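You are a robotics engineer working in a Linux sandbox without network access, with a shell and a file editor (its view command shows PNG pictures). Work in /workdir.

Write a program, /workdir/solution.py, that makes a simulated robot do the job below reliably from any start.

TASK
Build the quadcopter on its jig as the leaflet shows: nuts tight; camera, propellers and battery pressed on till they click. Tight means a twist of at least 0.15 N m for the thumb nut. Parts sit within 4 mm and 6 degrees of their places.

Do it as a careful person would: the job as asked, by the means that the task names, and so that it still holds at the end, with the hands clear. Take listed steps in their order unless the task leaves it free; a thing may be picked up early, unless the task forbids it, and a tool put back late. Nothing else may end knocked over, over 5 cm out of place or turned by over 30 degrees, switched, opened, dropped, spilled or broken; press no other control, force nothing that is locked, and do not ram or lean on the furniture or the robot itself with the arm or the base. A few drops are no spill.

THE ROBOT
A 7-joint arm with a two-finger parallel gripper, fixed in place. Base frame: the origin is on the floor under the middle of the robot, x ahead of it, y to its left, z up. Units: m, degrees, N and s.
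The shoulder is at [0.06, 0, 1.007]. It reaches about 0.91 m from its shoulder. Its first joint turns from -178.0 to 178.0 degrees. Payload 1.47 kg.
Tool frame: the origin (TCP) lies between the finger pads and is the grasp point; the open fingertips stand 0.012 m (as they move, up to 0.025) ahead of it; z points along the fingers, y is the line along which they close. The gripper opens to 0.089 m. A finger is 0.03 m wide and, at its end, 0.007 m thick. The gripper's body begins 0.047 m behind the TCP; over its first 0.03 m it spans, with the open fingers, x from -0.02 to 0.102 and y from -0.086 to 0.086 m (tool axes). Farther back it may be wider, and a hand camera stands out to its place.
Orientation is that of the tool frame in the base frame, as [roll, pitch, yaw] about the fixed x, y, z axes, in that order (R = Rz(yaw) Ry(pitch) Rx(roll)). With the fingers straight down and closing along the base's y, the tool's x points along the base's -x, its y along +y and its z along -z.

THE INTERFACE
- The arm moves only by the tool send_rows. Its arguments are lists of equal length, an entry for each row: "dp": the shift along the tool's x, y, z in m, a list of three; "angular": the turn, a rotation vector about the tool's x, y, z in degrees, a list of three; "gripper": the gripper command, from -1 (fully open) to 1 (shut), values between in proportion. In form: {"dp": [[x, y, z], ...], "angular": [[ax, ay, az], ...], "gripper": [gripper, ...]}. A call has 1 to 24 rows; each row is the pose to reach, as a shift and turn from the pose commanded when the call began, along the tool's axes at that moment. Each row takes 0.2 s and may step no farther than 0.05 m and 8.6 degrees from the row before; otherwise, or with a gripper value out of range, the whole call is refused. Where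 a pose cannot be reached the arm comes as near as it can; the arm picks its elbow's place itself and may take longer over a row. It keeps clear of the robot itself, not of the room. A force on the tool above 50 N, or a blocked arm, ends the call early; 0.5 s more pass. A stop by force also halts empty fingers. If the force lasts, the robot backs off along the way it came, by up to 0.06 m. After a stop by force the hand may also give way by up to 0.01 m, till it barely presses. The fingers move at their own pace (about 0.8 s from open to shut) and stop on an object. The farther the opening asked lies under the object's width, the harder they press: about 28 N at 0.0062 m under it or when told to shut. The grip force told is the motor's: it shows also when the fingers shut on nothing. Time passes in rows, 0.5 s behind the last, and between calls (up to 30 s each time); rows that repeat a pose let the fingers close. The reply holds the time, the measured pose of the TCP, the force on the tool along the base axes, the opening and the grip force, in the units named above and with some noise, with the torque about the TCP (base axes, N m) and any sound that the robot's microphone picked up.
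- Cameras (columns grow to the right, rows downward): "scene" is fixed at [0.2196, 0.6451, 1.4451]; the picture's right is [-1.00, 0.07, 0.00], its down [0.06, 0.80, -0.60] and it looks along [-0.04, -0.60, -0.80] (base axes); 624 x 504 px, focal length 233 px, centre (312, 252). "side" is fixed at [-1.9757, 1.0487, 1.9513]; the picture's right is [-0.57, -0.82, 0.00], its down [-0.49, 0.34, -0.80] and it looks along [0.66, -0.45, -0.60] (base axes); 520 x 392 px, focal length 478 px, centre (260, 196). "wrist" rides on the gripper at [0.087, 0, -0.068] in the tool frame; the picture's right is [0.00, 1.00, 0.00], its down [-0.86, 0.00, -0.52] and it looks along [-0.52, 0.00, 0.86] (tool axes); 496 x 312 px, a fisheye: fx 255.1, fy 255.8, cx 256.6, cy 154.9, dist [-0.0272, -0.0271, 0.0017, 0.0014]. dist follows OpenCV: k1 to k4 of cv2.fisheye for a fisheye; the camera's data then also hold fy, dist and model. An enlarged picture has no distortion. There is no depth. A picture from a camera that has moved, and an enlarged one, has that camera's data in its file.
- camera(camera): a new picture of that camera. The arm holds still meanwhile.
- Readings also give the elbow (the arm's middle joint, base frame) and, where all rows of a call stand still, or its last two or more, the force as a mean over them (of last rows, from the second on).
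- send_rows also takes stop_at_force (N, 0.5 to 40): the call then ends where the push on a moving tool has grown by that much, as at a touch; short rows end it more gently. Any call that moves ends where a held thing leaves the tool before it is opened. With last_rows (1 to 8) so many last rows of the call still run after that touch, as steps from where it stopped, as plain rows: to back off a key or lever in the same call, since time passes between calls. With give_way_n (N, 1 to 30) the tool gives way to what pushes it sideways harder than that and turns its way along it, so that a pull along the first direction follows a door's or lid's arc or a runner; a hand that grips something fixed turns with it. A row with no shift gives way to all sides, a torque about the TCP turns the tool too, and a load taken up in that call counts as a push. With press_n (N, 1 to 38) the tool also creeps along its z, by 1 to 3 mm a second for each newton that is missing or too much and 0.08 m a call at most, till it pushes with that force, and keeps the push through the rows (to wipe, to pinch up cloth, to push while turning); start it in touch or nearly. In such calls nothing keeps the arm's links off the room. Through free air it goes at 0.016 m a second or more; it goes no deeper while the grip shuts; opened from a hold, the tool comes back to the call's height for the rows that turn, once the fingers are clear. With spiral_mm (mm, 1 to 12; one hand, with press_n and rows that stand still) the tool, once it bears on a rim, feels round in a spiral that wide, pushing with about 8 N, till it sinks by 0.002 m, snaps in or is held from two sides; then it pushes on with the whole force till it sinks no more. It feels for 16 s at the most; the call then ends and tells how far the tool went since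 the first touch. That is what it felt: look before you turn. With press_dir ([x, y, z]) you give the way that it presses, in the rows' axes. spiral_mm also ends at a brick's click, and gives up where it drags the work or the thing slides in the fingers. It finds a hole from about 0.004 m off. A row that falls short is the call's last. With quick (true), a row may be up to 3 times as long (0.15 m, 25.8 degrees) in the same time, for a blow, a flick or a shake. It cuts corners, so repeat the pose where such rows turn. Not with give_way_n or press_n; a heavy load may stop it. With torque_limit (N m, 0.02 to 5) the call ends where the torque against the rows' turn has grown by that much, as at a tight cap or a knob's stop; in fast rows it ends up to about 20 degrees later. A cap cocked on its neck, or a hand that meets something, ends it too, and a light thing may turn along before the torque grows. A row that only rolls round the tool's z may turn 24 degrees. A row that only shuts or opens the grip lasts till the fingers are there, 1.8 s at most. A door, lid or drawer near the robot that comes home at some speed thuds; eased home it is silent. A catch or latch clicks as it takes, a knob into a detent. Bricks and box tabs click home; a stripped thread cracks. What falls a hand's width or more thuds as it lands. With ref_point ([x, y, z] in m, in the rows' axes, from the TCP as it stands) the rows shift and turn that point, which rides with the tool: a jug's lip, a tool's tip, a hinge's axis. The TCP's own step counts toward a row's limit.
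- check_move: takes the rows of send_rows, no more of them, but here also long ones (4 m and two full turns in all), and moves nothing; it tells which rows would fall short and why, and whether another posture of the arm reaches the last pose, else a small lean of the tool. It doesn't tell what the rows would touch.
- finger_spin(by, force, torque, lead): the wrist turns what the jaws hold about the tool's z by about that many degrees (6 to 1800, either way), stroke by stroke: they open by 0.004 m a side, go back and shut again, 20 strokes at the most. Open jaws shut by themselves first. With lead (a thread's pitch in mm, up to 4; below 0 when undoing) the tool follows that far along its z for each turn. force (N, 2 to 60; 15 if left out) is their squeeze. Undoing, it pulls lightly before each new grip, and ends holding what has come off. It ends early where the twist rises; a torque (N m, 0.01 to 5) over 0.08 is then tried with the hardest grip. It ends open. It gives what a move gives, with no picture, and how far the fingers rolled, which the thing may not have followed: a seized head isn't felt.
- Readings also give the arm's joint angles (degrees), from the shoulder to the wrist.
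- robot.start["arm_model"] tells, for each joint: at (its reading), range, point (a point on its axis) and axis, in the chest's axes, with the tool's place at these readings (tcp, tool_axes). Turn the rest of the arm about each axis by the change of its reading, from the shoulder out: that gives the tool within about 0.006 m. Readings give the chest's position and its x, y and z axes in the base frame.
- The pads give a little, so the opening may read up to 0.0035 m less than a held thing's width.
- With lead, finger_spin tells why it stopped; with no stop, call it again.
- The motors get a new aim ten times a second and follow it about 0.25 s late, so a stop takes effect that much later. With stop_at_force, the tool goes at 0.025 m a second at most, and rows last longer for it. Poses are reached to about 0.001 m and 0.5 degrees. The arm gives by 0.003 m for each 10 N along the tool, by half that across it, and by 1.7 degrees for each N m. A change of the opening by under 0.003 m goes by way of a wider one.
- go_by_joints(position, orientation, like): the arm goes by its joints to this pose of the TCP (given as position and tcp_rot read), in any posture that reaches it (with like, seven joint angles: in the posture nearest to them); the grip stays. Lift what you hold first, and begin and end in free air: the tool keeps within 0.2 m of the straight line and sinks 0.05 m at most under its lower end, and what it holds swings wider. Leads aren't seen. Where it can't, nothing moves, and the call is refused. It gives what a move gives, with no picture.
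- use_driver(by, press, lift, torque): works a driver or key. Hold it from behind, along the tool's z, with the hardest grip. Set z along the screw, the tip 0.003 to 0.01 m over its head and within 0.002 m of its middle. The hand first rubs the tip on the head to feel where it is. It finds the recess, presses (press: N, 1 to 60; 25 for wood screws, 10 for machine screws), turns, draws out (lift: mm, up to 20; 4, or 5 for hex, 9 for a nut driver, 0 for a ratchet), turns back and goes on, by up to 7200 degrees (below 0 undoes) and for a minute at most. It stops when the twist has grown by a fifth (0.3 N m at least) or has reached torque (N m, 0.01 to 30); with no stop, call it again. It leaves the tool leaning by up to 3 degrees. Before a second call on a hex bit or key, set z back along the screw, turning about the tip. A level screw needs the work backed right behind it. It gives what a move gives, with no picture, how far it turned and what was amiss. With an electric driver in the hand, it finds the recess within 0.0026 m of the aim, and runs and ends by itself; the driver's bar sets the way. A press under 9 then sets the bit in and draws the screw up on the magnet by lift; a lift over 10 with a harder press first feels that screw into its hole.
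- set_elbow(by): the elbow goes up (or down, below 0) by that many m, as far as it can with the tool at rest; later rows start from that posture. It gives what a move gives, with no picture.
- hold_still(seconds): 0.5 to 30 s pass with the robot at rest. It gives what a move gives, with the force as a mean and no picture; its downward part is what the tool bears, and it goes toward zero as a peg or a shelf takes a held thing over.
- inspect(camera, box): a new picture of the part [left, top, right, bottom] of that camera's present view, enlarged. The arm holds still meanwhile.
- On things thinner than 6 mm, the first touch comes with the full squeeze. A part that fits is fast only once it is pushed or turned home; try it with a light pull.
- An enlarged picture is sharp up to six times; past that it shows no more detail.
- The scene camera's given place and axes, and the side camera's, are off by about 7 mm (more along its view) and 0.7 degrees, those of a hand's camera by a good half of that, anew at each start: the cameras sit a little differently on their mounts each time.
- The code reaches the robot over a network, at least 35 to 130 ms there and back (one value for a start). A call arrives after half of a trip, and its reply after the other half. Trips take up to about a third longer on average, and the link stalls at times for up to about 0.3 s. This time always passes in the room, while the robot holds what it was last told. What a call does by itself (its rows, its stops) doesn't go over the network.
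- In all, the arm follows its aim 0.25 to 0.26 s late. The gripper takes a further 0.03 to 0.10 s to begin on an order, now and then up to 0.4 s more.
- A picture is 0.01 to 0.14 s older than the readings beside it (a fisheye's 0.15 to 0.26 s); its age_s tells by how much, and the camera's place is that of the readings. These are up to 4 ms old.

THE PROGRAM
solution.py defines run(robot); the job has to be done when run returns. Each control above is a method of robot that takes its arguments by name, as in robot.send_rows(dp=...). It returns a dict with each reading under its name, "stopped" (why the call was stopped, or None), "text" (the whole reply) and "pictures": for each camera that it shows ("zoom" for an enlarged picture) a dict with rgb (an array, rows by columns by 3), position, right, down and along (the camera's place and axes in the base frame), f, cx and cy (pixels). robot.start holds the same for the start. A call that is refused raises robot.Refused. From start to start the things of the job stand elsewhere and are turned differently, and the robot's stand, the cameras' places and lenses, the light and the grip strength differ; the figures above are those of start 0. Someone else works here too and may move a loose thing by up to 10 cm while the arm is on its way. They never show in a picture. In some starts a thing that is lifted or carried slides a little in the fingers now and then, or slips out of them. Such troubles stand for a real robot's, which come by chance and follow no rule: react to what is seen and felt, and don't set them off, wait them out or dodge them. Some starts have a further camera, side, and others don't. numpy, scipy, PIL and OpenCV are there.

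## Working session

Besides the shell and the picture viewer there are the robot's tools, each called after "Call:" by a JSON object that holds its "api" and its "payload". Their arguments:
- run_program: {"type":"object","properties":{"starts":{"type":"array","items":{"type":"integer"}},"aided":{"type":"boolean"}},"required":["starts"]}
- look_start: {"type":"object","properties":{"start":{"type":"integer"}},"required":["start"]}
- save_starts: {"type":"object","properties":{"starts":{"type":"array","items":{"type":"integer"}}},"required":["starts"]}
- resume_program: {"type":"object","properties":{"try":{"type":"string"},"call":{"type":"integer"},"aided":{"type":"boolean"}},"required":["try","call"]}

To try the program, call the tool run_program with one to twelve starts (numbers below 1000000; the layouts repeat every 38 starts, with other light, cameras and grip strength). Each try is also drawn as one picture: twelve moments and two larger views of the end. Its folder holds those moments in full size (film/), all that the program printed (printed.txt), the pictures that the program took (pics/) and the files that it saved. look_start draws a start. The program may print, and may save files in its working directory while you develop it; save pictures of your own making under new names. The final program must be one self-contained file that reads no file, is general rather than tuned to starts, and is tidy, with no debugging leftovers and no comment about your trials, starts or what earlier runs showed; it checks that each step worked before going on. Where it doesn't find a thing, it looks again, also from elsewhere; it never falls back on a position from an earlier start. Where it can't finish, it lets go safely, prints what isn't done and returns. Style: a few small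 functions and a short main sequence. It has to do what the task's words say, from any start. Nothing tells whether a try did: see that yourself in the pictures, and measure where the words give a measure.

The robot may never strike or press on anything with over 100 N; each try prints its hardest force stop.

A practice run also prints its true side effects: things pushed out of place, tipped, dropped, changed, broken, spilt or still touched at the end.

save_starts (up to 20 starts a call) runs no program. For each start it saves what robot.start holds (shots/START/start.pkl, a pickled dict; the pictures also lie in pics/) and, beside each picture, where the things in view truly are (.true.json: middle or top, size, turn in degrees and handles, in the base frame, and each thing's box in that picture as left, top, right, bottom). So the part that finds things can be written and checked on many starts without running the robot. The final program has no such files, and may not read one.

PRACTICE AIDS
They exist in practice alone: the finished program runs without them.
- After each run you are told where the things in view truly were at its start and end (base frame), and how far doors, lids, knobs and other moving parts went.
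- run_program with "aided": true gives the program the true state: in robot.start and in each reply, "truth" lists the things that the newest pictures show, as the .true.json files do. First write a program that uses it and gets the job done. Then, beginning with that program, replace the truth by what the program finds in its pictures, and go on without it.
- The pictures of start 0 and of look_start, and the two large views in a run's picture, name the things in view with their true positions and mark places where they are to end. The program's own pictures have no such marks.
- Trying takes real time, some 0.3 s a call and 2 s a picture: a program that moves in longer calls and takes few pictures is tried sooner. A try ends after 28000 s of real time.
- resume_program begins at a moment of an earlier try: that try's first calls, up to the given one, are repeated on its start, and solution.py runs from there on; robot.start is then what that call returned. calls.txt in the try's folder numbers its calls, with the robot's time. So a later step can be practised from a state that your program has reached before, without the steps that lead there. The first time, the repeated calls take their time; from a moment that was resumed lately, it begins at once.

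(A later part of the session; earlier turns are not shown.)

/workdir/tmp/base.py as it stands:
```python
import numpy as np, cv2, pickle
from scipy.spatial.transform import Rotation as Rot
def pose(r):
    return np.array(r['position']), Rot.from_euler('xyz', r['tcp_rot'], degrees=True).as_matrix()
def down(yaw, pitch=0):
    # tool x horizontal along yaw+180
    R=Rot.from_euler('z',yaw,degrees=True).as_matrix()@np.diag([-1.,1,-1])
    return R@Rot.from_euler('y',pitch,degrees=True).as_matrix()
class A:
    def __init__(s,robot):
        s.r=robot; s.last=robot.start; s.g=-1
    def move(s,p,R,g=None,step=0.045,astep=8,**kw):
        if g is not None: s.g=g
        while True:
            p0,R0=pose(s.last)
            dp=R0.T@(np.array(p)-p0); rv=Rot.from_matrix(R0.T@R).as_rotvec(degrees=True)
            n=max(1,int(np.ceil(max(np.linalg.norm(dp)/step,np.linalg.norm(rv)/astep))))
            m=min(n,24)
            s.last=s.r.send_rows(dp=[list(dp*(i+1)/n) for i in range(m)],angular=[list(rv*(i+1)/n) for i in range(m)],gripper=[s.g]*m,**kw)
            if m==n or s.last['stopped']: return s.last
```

View /workdir/tmp/a.png

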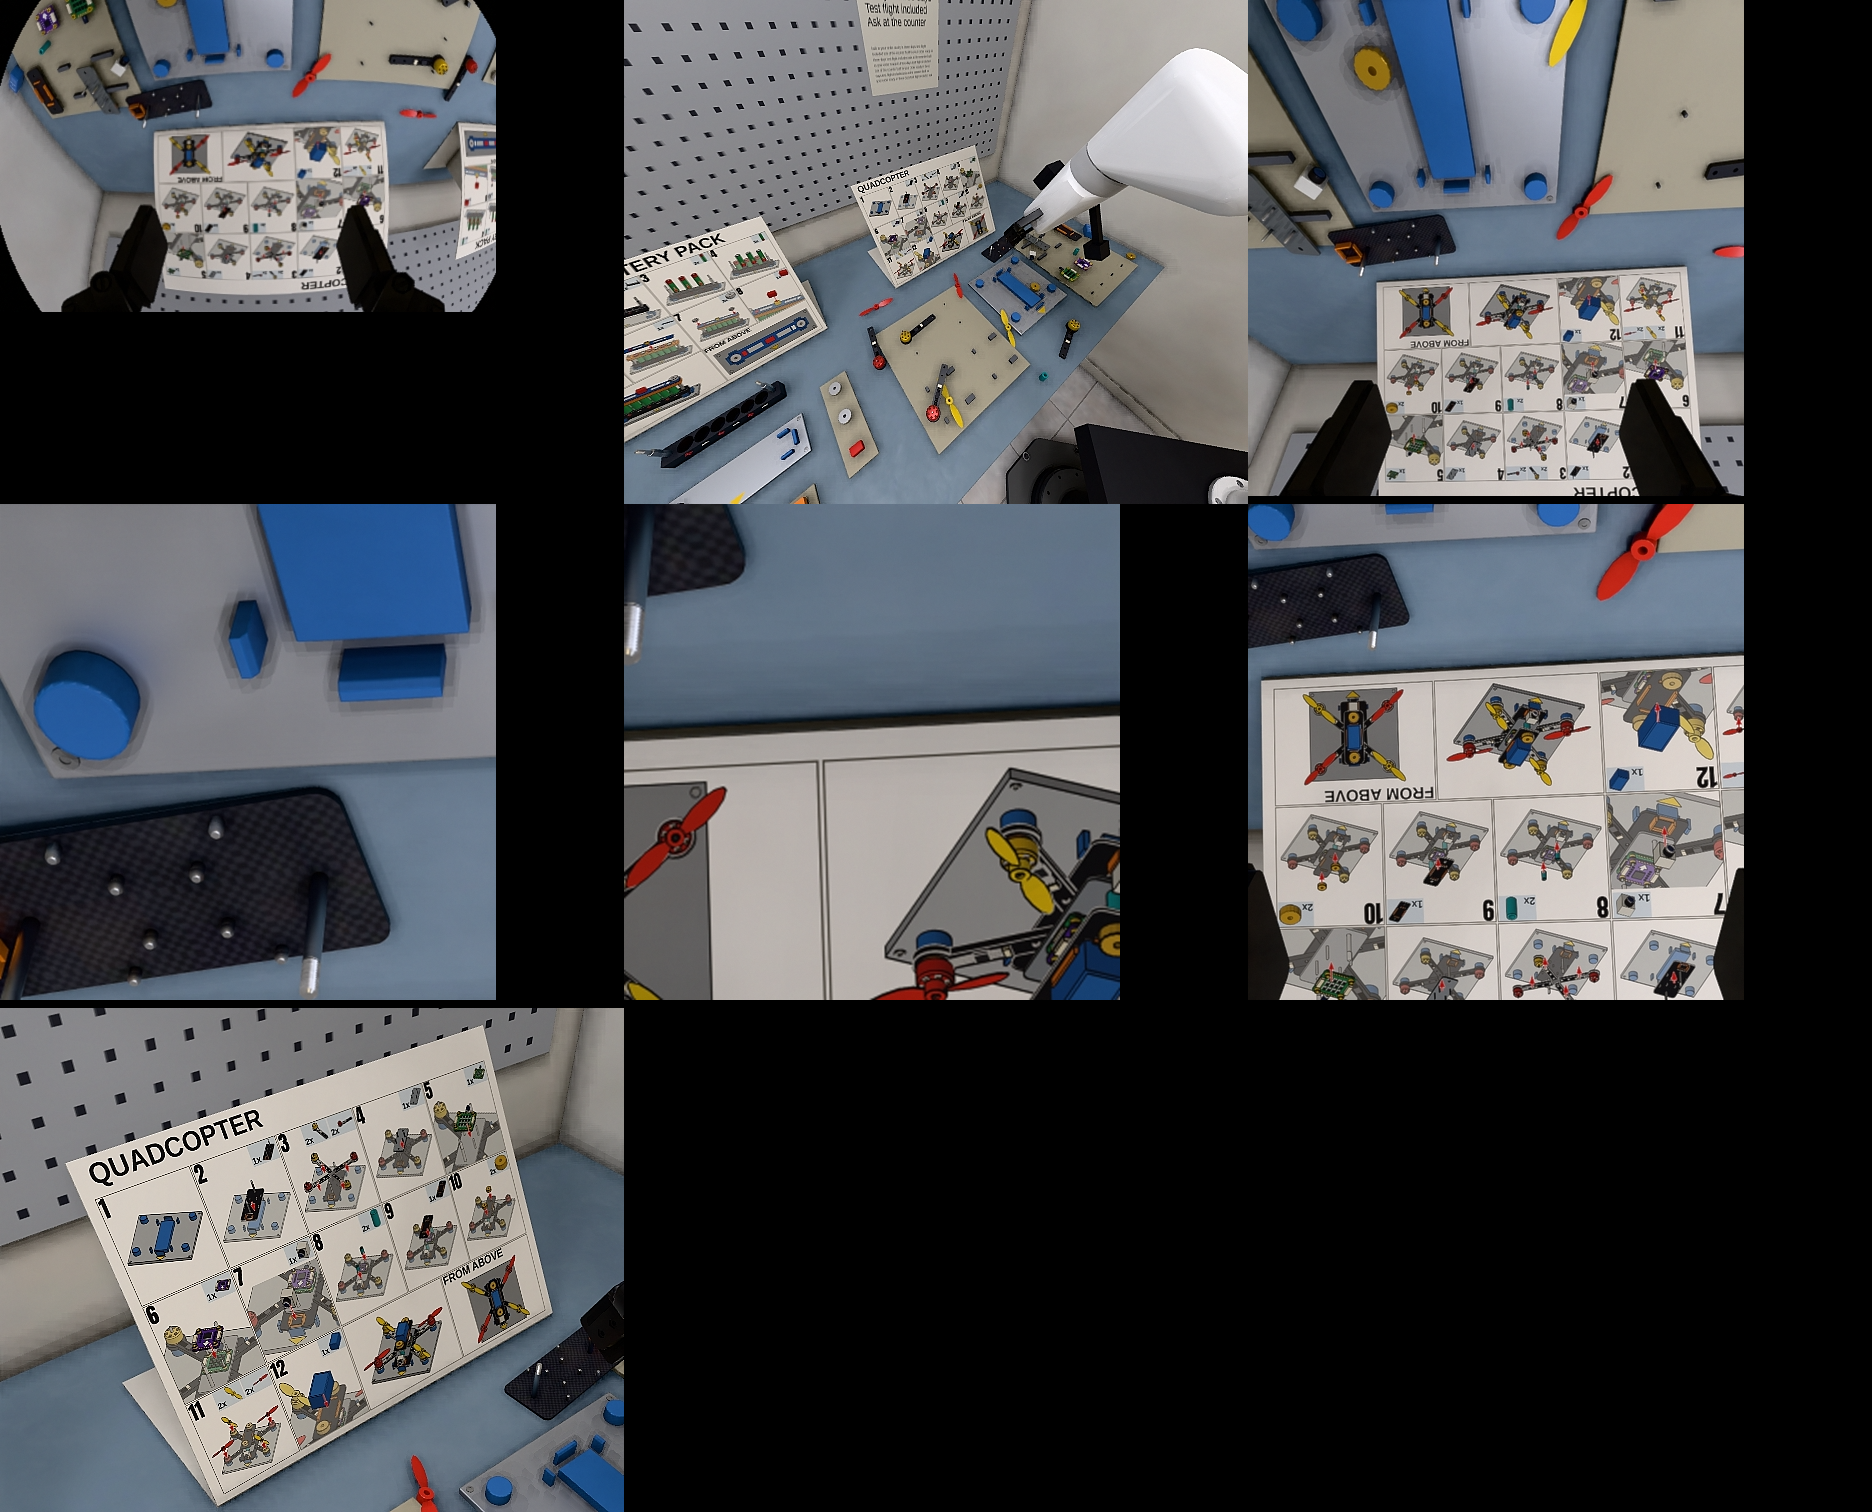

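View /workdir/runs/003_start2/film.png

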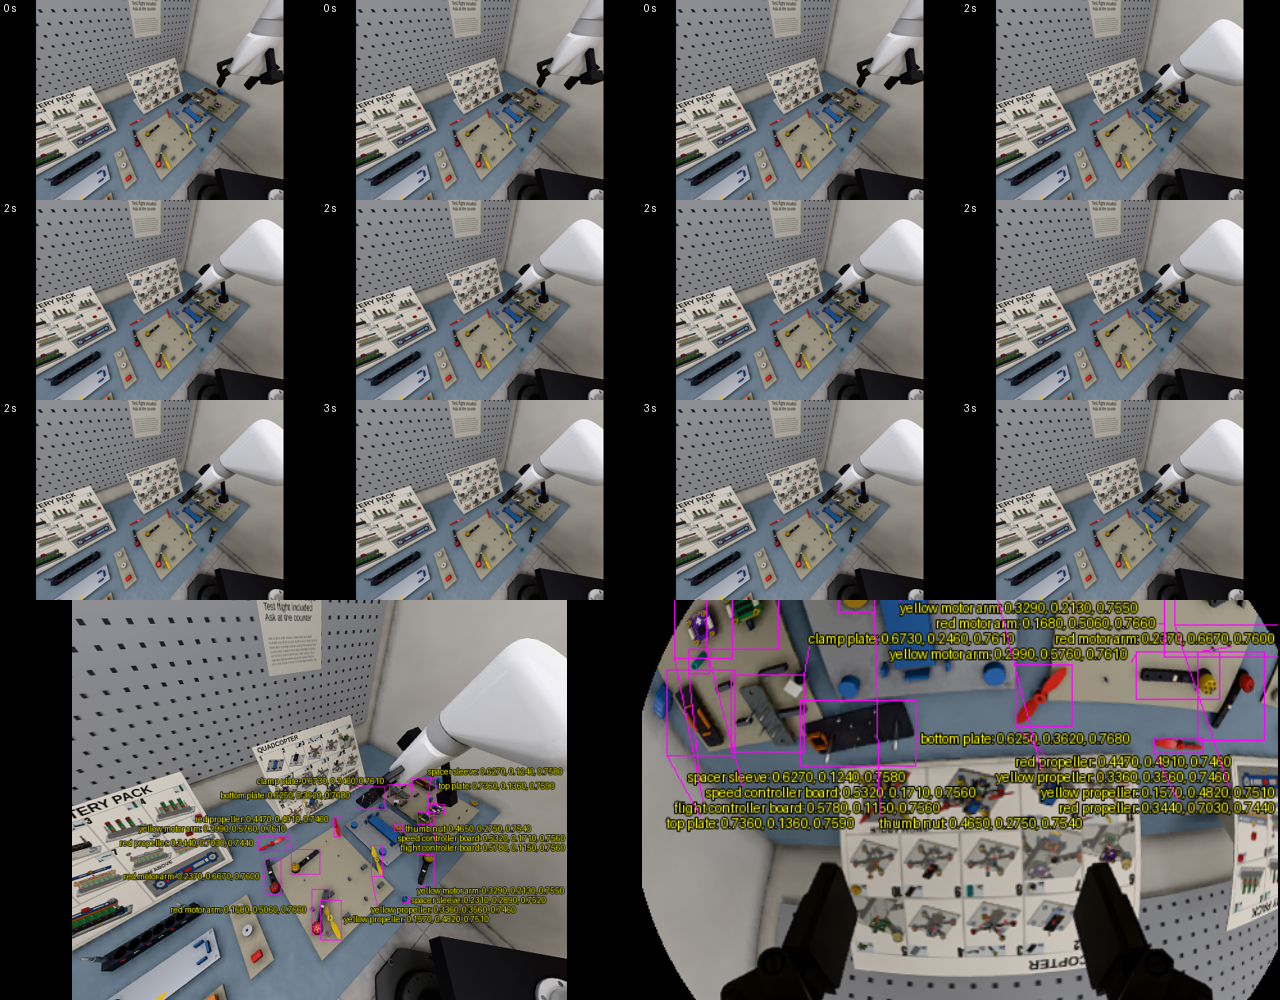

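```bash
cd /workdir; cat tmp/base.py > solution.py; cat >> solution.py <<'E'
def run(robot):
    a=A(robot)
    r=a.move([0.50,0.43,0.99],down(42,-35))
    r=a.move([0.50,0.43,0.99],down(42,-35))
    r=robot.camera(camera='wrist')
    r=robot.inspect(camera='wrist',box=[120,20,400,290])
    for y in range(40,280,60):
        for x in range(120,400,60):
            robot.inspect(camera='wrist',box=[x-10,y-10,x+70,min(311,y+70)])
E
```

```text
(no output)
```

Call:
{"api": "run_program", "payload": {"starts": [2], "aided": true}}

```text
start 2: the program ran to its end; ended at 5 s after 24 calls; force stops 0; side effects: none; picture: runs/004_start2/film.png
truly, at the start (base frame, m): bottom plate middle [0.625, 0.362, 0.768], turned 50.0 degrees; red motor arm middle [0.237, 0.667, 0.76], turned -146.0 degrees; yellow motor arm middle [0.299, 0.576, 0.761], turned 140.0 degrees; yellow motor arm middle [0.329, 0.213, 0.755], turned -27.0 degrees; red motor arm middle [0.168, 0.506, 0.766], turned 173.0 degrees; spacer sleeve middle [0.231, 0.289, 0.752], turned 40.0 degrees; spacer sleeve middle [0.627, 0.124, 0.758], turned 12.0 degrees; clamp plate middle [0.673, 0.246, 0.761], turned 139.0 degrees; speed controller board middle [0.532, 0.171, 0.756], turned -45.0 degrees; flight controller board middle [0.578, 0.115, 0.756], turned -45.0 degrees; top plate middle [0.736, 0.136, 0.759], turned -45.0 degrees; red propeller middle [0.447, 0.491, 0.746], turned -166.0 degrees; yellow propeller middle [0.336, 0.356, 0.746], turned 19.0 degrees; yellow propeller middle [0.157, 0.482, 0.751], turned 40.0 degrees; red propeller middle [0.344, 0.703, 0.744], turned -52.0 degrees; thumb nut middle [0.465, 0.275, 0.754], turned 57.0 degrees
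truly, at the end (base frame, m): bottom plate middle [0.625, 0.362, 0.768], turned 50.0 degrees; red motor arm middle [0.237, 0.667, 0.76], turned -146.0 degrees; yellow motor arm middle [0.299, 0.576, 0.761], turned 140.0 degrees; yellow motor arm middle [0.329, 0.213, 0.755], turned -27.0 degrees; red motor arm middle [0.168, 0.506, 0.766], turned 173.0 degrees; spacer sleeve middle [0.231, 0.289, 0.752], turned 40.0 degrees; spacer sleeve middle [0.627, 0.124, 0.758], turned 12.0 degrees; clamp plate middle [0.673, 0.246, 0.761], turned 139.0 degrees; speed controller board middle [0.532, 0.171, 0.756], turned -45.0 degrees; flight controller board middle [0.578, 0.115, 0.756], turned -45.0 degrees; top plate middle [0.736, 0.136, 0.759], turned -45.0 degrees; red propeller middle [0.447, 0.491, 0.746], turned -166.0 degrees; yellow propeller middle [0.336, 0.356, 0.746], turned 19.0 degrees; yellow propeller middle [0.157, 0.482, 0.751], turned 40.0 degrees; red propeller middle [0.344, 0.703, 0.744], turned -52.0 degrees; thumb nut middle [0.465, 0.275, 0.754], turned 57.0 degrees
```

```bash
cd /workdir; ls runs/004*/pics | head -80 | tr '\n' ' '
```

```text
000_scene.json 000_scene.png 000_side.json 000_side.png 000_wrist.json 000_wrist.png 003_wrist.json 003_wrist.png 004_zoom.json 004_zoom.png 005_zoom.json 005_zoom.png 006_zoom.json 006_zoom.png 007_zoom.json 007_zoom.png 008_zoom.json 008_zoom.png 009_zoom.json 009_zoom.png 010_zoom.json 010_zoom.png 011_zoom.json 011_zoom.png 012_zoom.json 012_zoom.png 013_zoom.json 013_zoom.png 014_zoom.json 014_zoom.png 015_zoom.json 015_zoom.png 016_zoom.json 016_zoom.png 017_zoom.json 017_zoom.png 018_zoom.json 018_zoom.png 019_zoom.json 019_zoom.png 020_zoom.json 020_zoom.png 021_zoom.json 021_zoom.png 022_zoom.json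 022_zoom.png 023_zoom.json 023_zoom.png 024_zoom.json 024_zoom.png 
```

```bash
cd /workdir; cat > tmp/stitch.py <<'E'
import cv2,glob,json,numpy as np
fs=sorted(glob.glob('runs/004_start2/pics/*zoom.png'))
F=1400
c0=json.load(open(fs[0][:-3]+'json'))
s=F/c0['f']; W=int(496*s)
out=cv2.resize(cv2.imread(fs[0]),(W,W))
for f in fs[1:]:
    c=json.load(open(f[:-3]+'json')); im=cv2.imread(f)
    k=F/c['f']
    M=np.array([[k,0,c0['cx']*s-c['cx']*k],[0,k,c0['cy']*s-c['cy']*k]])
    w=cv2.warpAffine(im,M,(W,W),flags=cv2.INTER_CUBIC); m=cv2.warpAffine(np.ones((496,496),np.float32),M,(W,W))>0.99
    m=cv2.erode(m.astype(np.uint8),np.ones((9,9)))>0
    out[m]=w[m]
out=out[::-1,::-1]
cv2.imwrite('tmp/leaf.png',out); print(out.shape)
E
python3 tmp/stitch.py
```

```text
(2005, 2005, 3)
```

View /workdir/tmp/leaf.png

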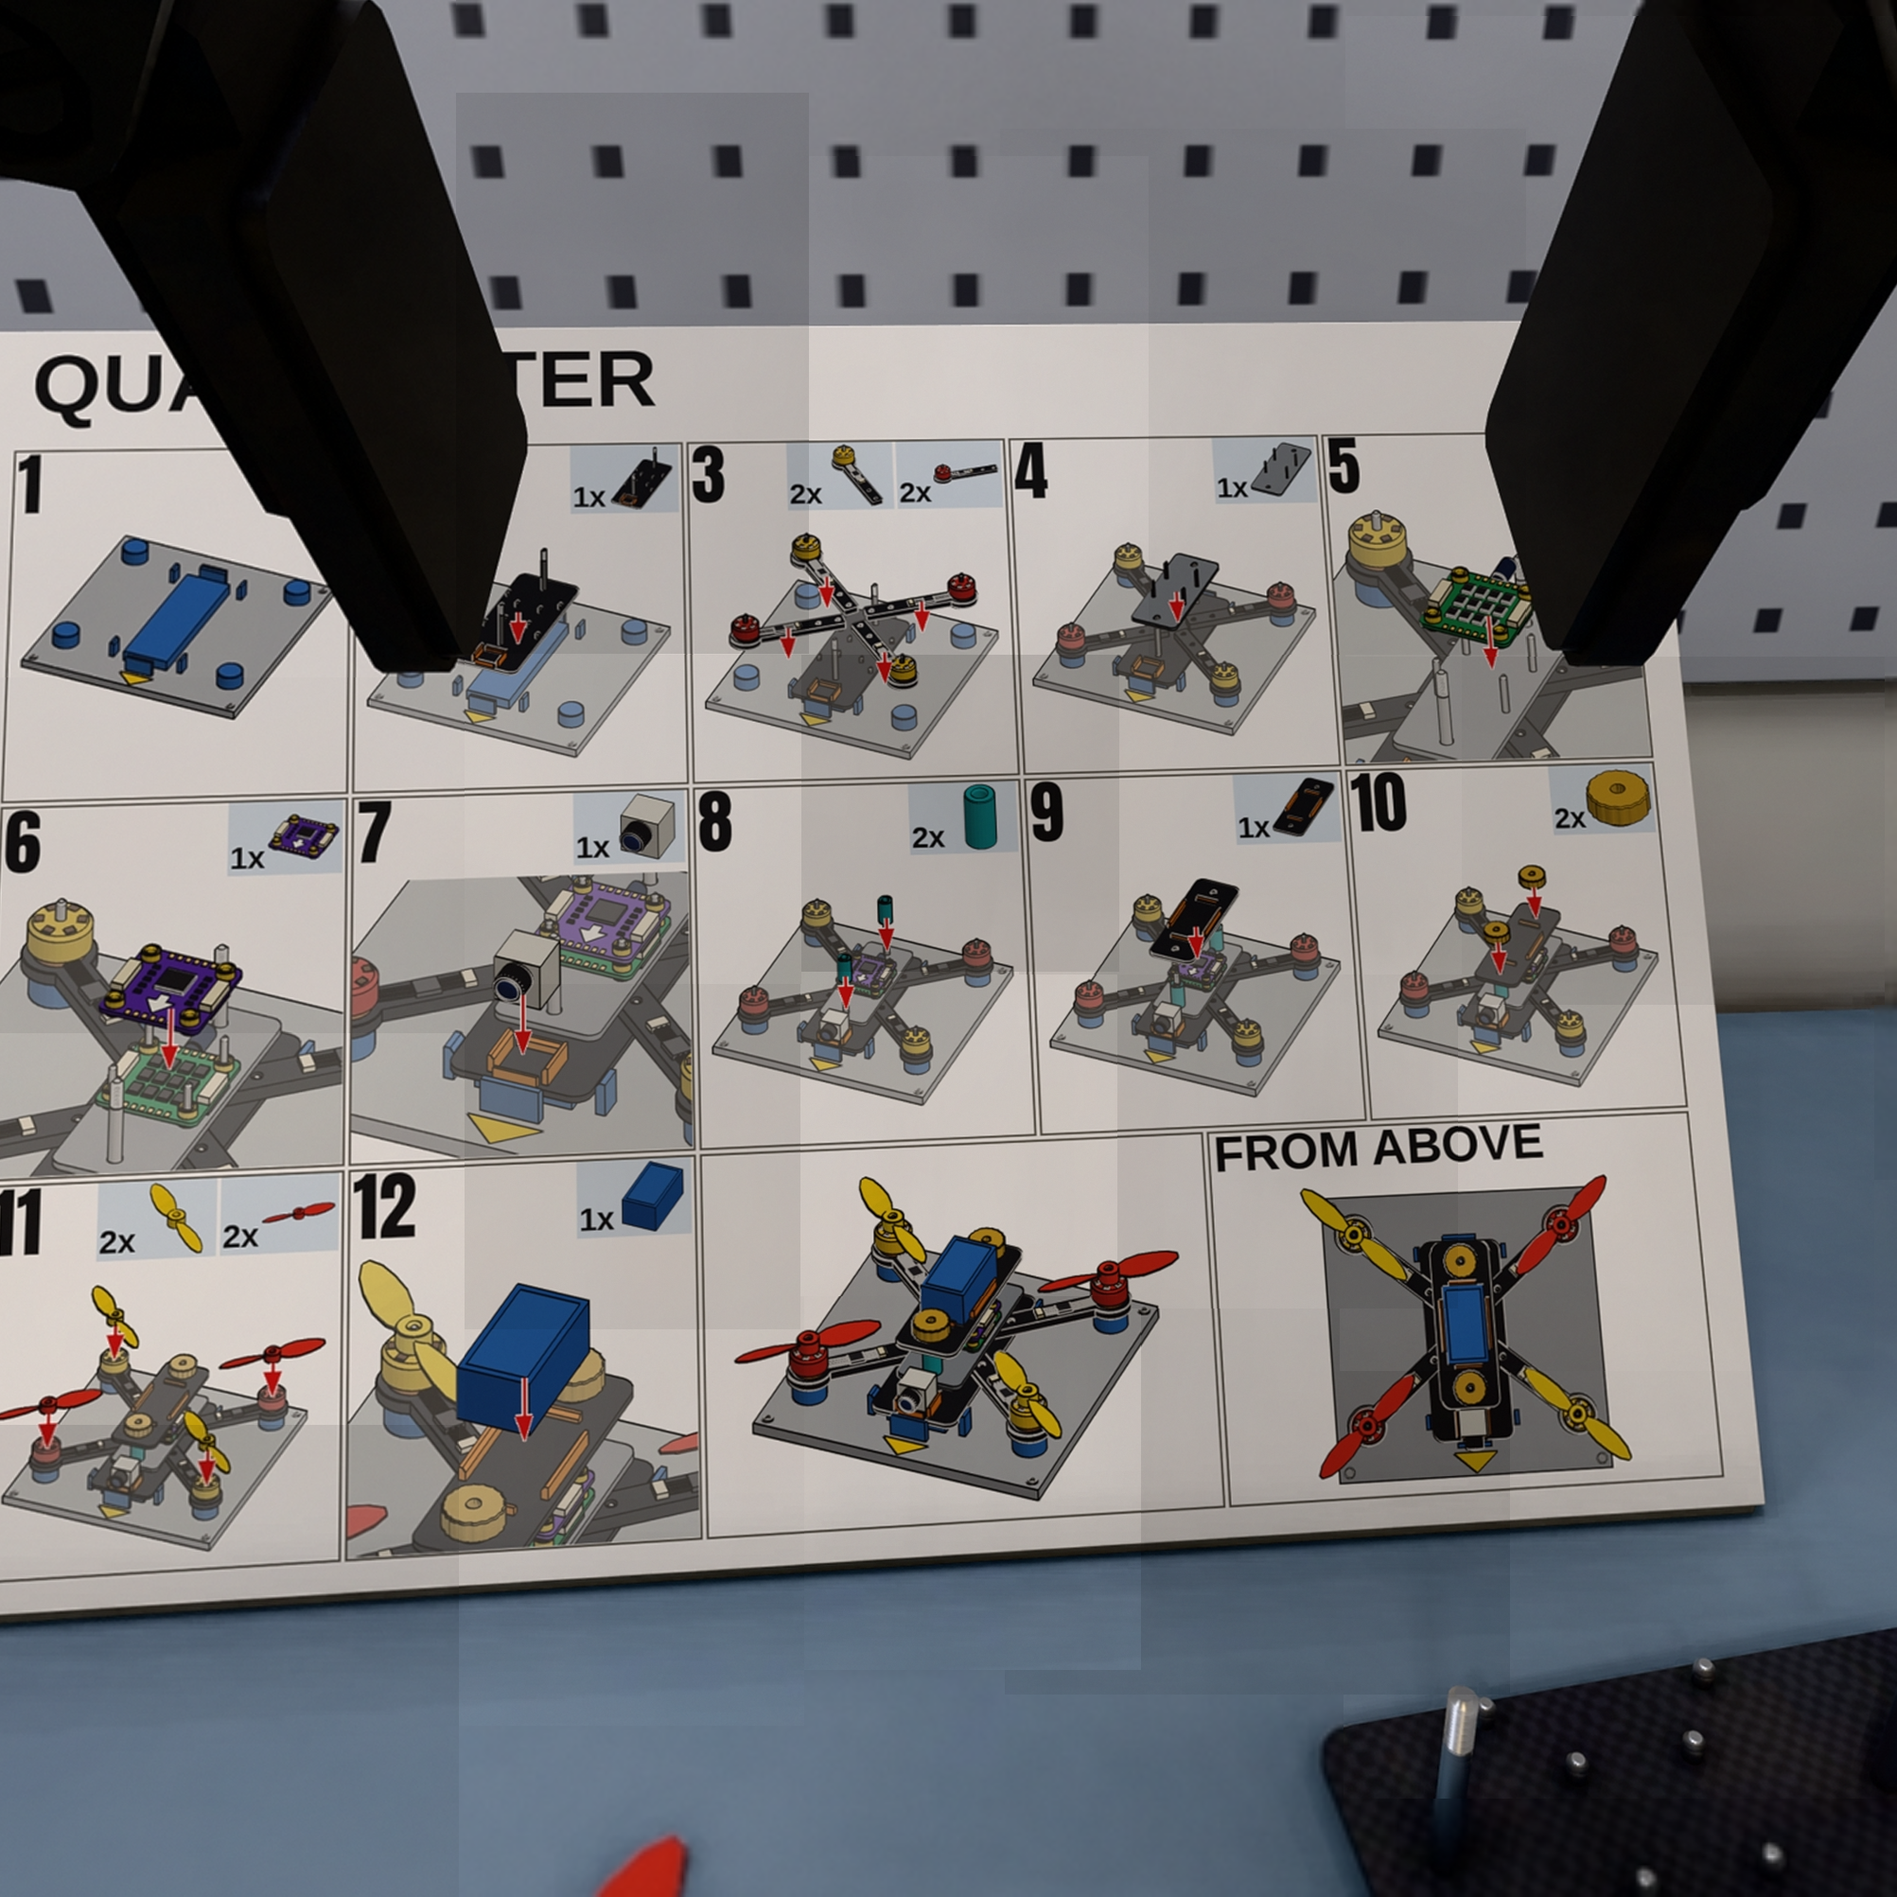

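```bash
cd /workdir; cat > tmp/st.py <<'E'
import json,sys,glob,collections
D=collections.defaultdict(list)
for s in range(20):
    seen={}
    for f in glob.glob(f'shots/{s}/pics/*.true.json'):
        for t in json.load(open(f))['things']:
            seen[(t['name'],tuple(t['centre']))]=t
    for k,t in seen.items(): D[t['name'].replace('red ','').replace('yellow ','')].append((s,t))
import numpy as np
for n,l in D.items():
    c=np.array([t['centre'] for s,t in l])
    print(n,len(l),c.min(0),c.max(0),'rmax',np.hypot(c[:,0]-.06,c[:,1]).max().round(3),np.hypot(c[:,0]-.06,c[:,1]).min().round(3))
    print('   ',' '.join(f"{s}:{t['tilt']}/{int(round(t['centre'][2]*1000-740))}" for s,t in l))
E
python3 tmp/st.py
```

```text
bottom plate 20 [ 0.433 -0.296  0.768] [0.673 0.471 0.779] rmax 0.672 0.515
    0:0/39 1:0/39 2:3/28 3:18/36 4:4/29 5:6/29 6:9/36 7:0/39 8:6/29 9:0/39 10:0/39 11:0/39 12:0/39 13:0/39 14:0/39 15:9/29 16:9/35 17:0/39 18:0/39 19:13/33
motor arm 80 [ 0.028 -0.033  0.752] [0.609 0.766 0.768] rmax 0.798 0.275
    0:3/18 0:10/17 0:14/24 0:7/16 1:1/22 1:0/21 1:98/12 1:4/19 2:8/20 2:0/21 2:0/15 2:6/26 3:0/15 3:14/26 3:15/18 3:0/21 4:3/18 4:0/23 4:0/21 4:6/20 5:0/21 5:0/15 5:14/22 5:0/23 6:11/20 6:0/15 6:30/22 6:0/15 7:0/21 7:0/15 7:5/19 7:0/15 8:0/15 8:0/15 8:0/21 8:11/28 9:6/20 9:0/21 9:4/19 9:14/26 10:7/28 10:8/22 10:5/20 10:0/15 11:0/21 11:6/20 11:0/15 11:0/21 12:0/21 12:31/28 12:4/19 12:0/15 13:6/26 13:10/22 13:7/26 13:0/15 14:0/21 14:0/15 14:0/21 14:6/20 15:9/23 15:0/23 15:0/21 15:8/28 16:0/15 16:0/15 16:7/22 16:8/28 17:4/19 17:0/21 17:2/23 17:0/21 18:7/21 18:0/21 18:0/21 18:0/21 19:6/26 19:0/23 19:0/23 19:0/21
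spacer sleeve 39 [ 0.225 -0.426  0.746] [0.766 0.357 0.76 ] rmax 0.71 0.234
    0:0/20 0:0/12 1:0/12 1:0/12 2:0/12 2:0/18 3:0/18 3:0/18 4:0/18 4:0/12 5:0/12 5:0/12 6:90/6 6:0/20 7:0/12 7:0/12 8:0/12 8:0/12 9:0/12 9:0/12 10:0/20 10:0/12 11:0/12 11:0/20 12:0/12 13:0/12 13:0/20 14:0/12 14:0/20 15:0/12 15:0/12 16:0/12 16:0/12 17:0/12 17:0/12 18:0/18 18:0/20 19:0/12 19:0/12
clamp plate 20 [ 0.515 -0.414  0.751] [0.739 0.484 0.766] rmax 0.697 0.544
    0:0/26 1:12/15 2:12/21 3:0/11 4:9/20 5:0/26 6:0/11 7:0/26 8:9/20 9:9/14 10:9/16 11:0/26 12:5/16 13:0/26 14:0/26 15:16/23 16:0/26 17:10/21 18:0/26 19:9/14
speed controller board 20 [ 0.395 -0.312  0.756] [0.605 0.271 0.756] rmax 0.553 0.396
    0:0/16 1:0/16 2:0/16 3:0/16 4:0/16 5:0/16 6:0/16 7:0/16 8:0/16 9:0/16 10:0/16 11:0/16 12:0/16 13:0/16 14:0/16 15:0/16 16:0/16 17:0/16 18:0/16 19:0/16
flight controller board 20 [ 0.388 -0.384  0.756] [0.651 0.216 0.756] rmax 0.592 0.427
    0:0/16 1:0/16 2:0/16 3:0/16 4:0/16 5:0/16 6:0/16 7:0/16 8:0/16 9:0/16 10:0/16 11:0/16 12:0/16 13:0/16 14:0/16 15:0/16 16:0/16 17:0/16 18:0/16 19:0/16
top plate 20 [ 0.515 -0.481  0.759] [0.809 0.238 0.759] rmax 0.751 0.585
    0:0/19 1:0/19 2:0/19 3:0/19 4:0/19 5:0/19 6:0/19 7:0/19 8:0/19 9:0/19 10:0/19 11:0/19 12:0/19 13:0/19 14:0/19 15:0/19 16:0/19 17:0/19 18:0/19 19:0/19
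propeller 80 [-0.021 -0.217  0.744] [0.715 0.748 0.753] rmax 0.852 0.246
    0:13/6 0:18/6 0:0/10 0:0/4 1:12/6 1:6/13 1:0/12 1:0/4 2:16/6 2:7/6 2:1/11 2:0/4 3:0/4 3:36/8 3:21/10 3:6/11 4:0/4 4:0/4 4:0/12 4:0/10 5:15/9 5:14/6 5:0/4 5:23/13 6:0/4 6:0/10 6:0/12 6:0/4 7:0/10 7:0/4 7:30/7 7:0/10 8:0/12 8:0/10 8:2/5 8:15/6 9:15/12 9:5/11 9:1/5 9:0/10 10:0/4 10:11/10 10:0/10 10:0/4 11:0/10 11:0/12 11:30/7 11:0/4 12:0/4 12:0/10 12:0/4 12:15/12 13:0/4 13:0/4 13:0/4 13:5/5 14:4/5 14:0/4 14:0/12 14:0/4 15:2/11 15:0/4 15:0/10 15:0/4 16:0/10 16:7/5 16:5/5 16:29/7 17:28/8 17:0/4 17:0/4 17:0/10 18:26/7 18:0/4 18:35/7 18:6/11 19:0/4 19:0/4 19:4/5 19:0/10
thumb nut 21 [ 0.251 -0.521  0.746] [0.816 0.399 0.754] rmax 0.83 0.251
    0:0/14 1:0/14 2:0/14 3:0/6 4:0/12 5:0/6 6:0/6 7:0/6 8:0/6 9:51/11 10:0/6 11:0/6 12:0/14 12:0/6 13:0/6 14:0/14 15:0/12 16:0/12 17:0/14 18:0/6 19:0/6
```

View /workdir/tmp/m2.png

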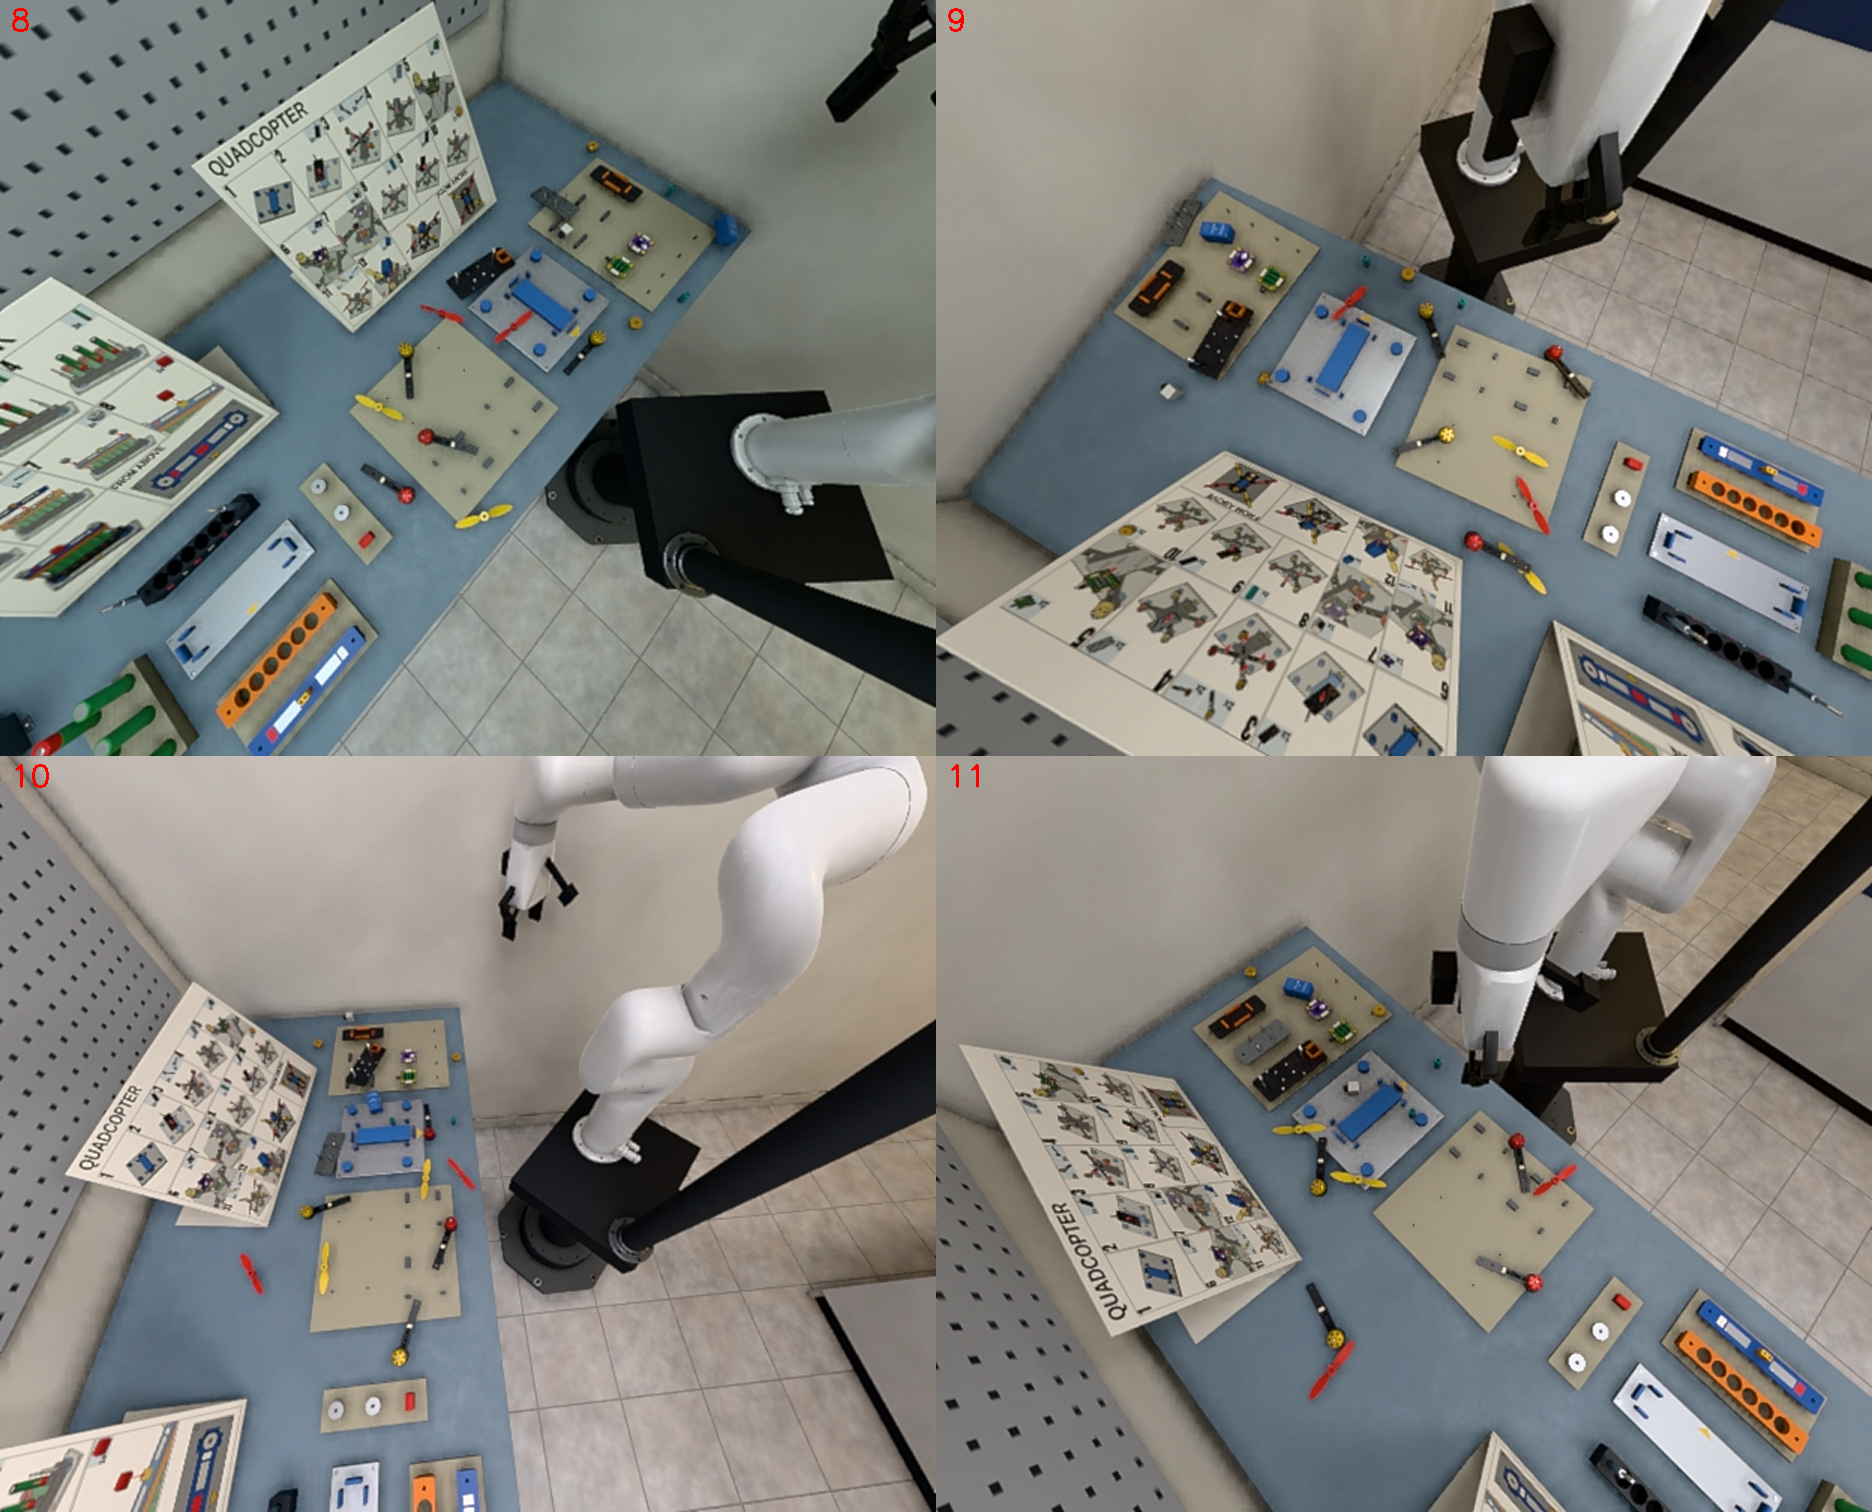

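```bash
cd /workdir; cat > tmp/ortho.py <<'E'
import pickle,numpy as np,cv2,sys,json,glob
ims=[]
for s in range(20):
    d=pickle.load(open(f'shots/{s}/start.pkl','rb')); c=d['pictures']['scene']
    T={t['name']:t for f in glob.glob(f'shots/{s}/pics/*.true.json') for t in json.load(open(f))['things']}
    t=T['speed controller board']; a=np.radians(t['yaw']); ex=np.array([np.cos(a),np.sin(a),0]); ey=np.array([-np.sin(a),np.cos(a),0])
    o=np.array(t['centre']); o[2]=0.745
    X,Y=np.meshgrid(np.arange(-0.8,0.35,0.0025),np.arange(0.6,-0.25,-0.0025))
    P=o+X[...,None]*ex+Y[...,None]*ey-c['position']
    z=P@c['along']; u=c['cx']+c['f']*(P@c['right'])/z; v=c['cy']+c['f']*(P@c['down'])/z
    im=cv2.remap(c['rgb'][...,::-1],u.astype('f'),v.astype('f'),cv2.INTER_CUBIC)
    sh=np.array([0.06,0,0.745])-o
    cv2.putText(im,f"{s} y{t['yaw']:.0f} sh {sh@ex:.2f} {sh@ey:.2f}",(5,20),0,0.6,(0,0,255),2)
    ims.append(im)
    print(s,t['yaw'],round(sh@ex,3),round(sh@ey,3),[(np.round((np.array(T[n]['centre'])-o)@np.array([ex,ey]).T,3)) for n in ('top plate','flight controller board')])
cv2.imwrite('tmp/a.png',np.vstack([np.hstack(ims[i:i+4]) for i in range(0,20,4)]))
E
python3 tmp/ortho.py
```

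```text
0 -45.0 -0.218 -0.452 [array([0.168, 0.121]), array([ 0.072, -0.006])]
1 -46.0 -0.174 -0.478 [array([0.168, 0.122]), array([ 0.072, -0.006])]
2 -45.0 -0.213 -0.455 [array([0.169, 0.12 ]), array([ 0.072, -0.007])]
3 -45.0 -0.169 -0.402 [array([0.168, 0.121]), array([ 0.071, -0.006])]
4 -91.0 -0.306 -0.347 [array([0.167, 0.122]), array([ 0.072, -0.006])]
5 -45.0 -0.319 -0.452 [array([0.168, 0.121]), array([ 0.071, -0.006])]
6 -45.0 -0.218 -0.452 [array([0.168, 0.121]), array([ 0.072, -0.006])]
7 -45.0 -0.218 -0.452 [array([0.168, 0.121]), array([ 0.072, -0.006])]
8 -45.0 -0.119 -0.402 [array([0.168, 0.121]), array([ 0.071, -0.006])]
9 -50.0 -0.204 -0.462 [array([0.168, 0.121]), array([ 0.073, -0.006])]
10 -45.0 -0.218 -0.452 [array([0.168, 0.121]), array([ 0.072, -0.006])]
11 -46.0 -0.207 -0.437 [array([0.168, 0.122]), array([ 0.072, -0.006])]
12 -45.0 -0.119 -0.502 [array([0.168, 0.121]), array([ 0.071, -0.006])]
13 -45.0 -0.319 -0.402 [array([0.168, 0.12 ]), array([ 0.071, -0.006])]
14 -90.0 -0.211 -0.335 [array([0.168, 0.12 ]), array([ 0.072, -0.007])]
15 -45.0 -0.269 -0.402 [array([0.168, 0.121]), array([ 0.072, -0.006])]
16 -45.0 -0.119 -0.502 [array([0.168, 0.121]), array([ 0.071, -0.006])]
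17 -95.0 -0.251 -0.393 [array([0.168, 0.121]), array([ 0.072, -0.007])]
18 -90.0 -0.205 -0.363 [array([0.169, 0.119]), array([ 0.072, -0.007])]
19 -92.0 -0.156 -0.368 [array([0.169, 0.119]), array([ 0.072, -0.007])]
```

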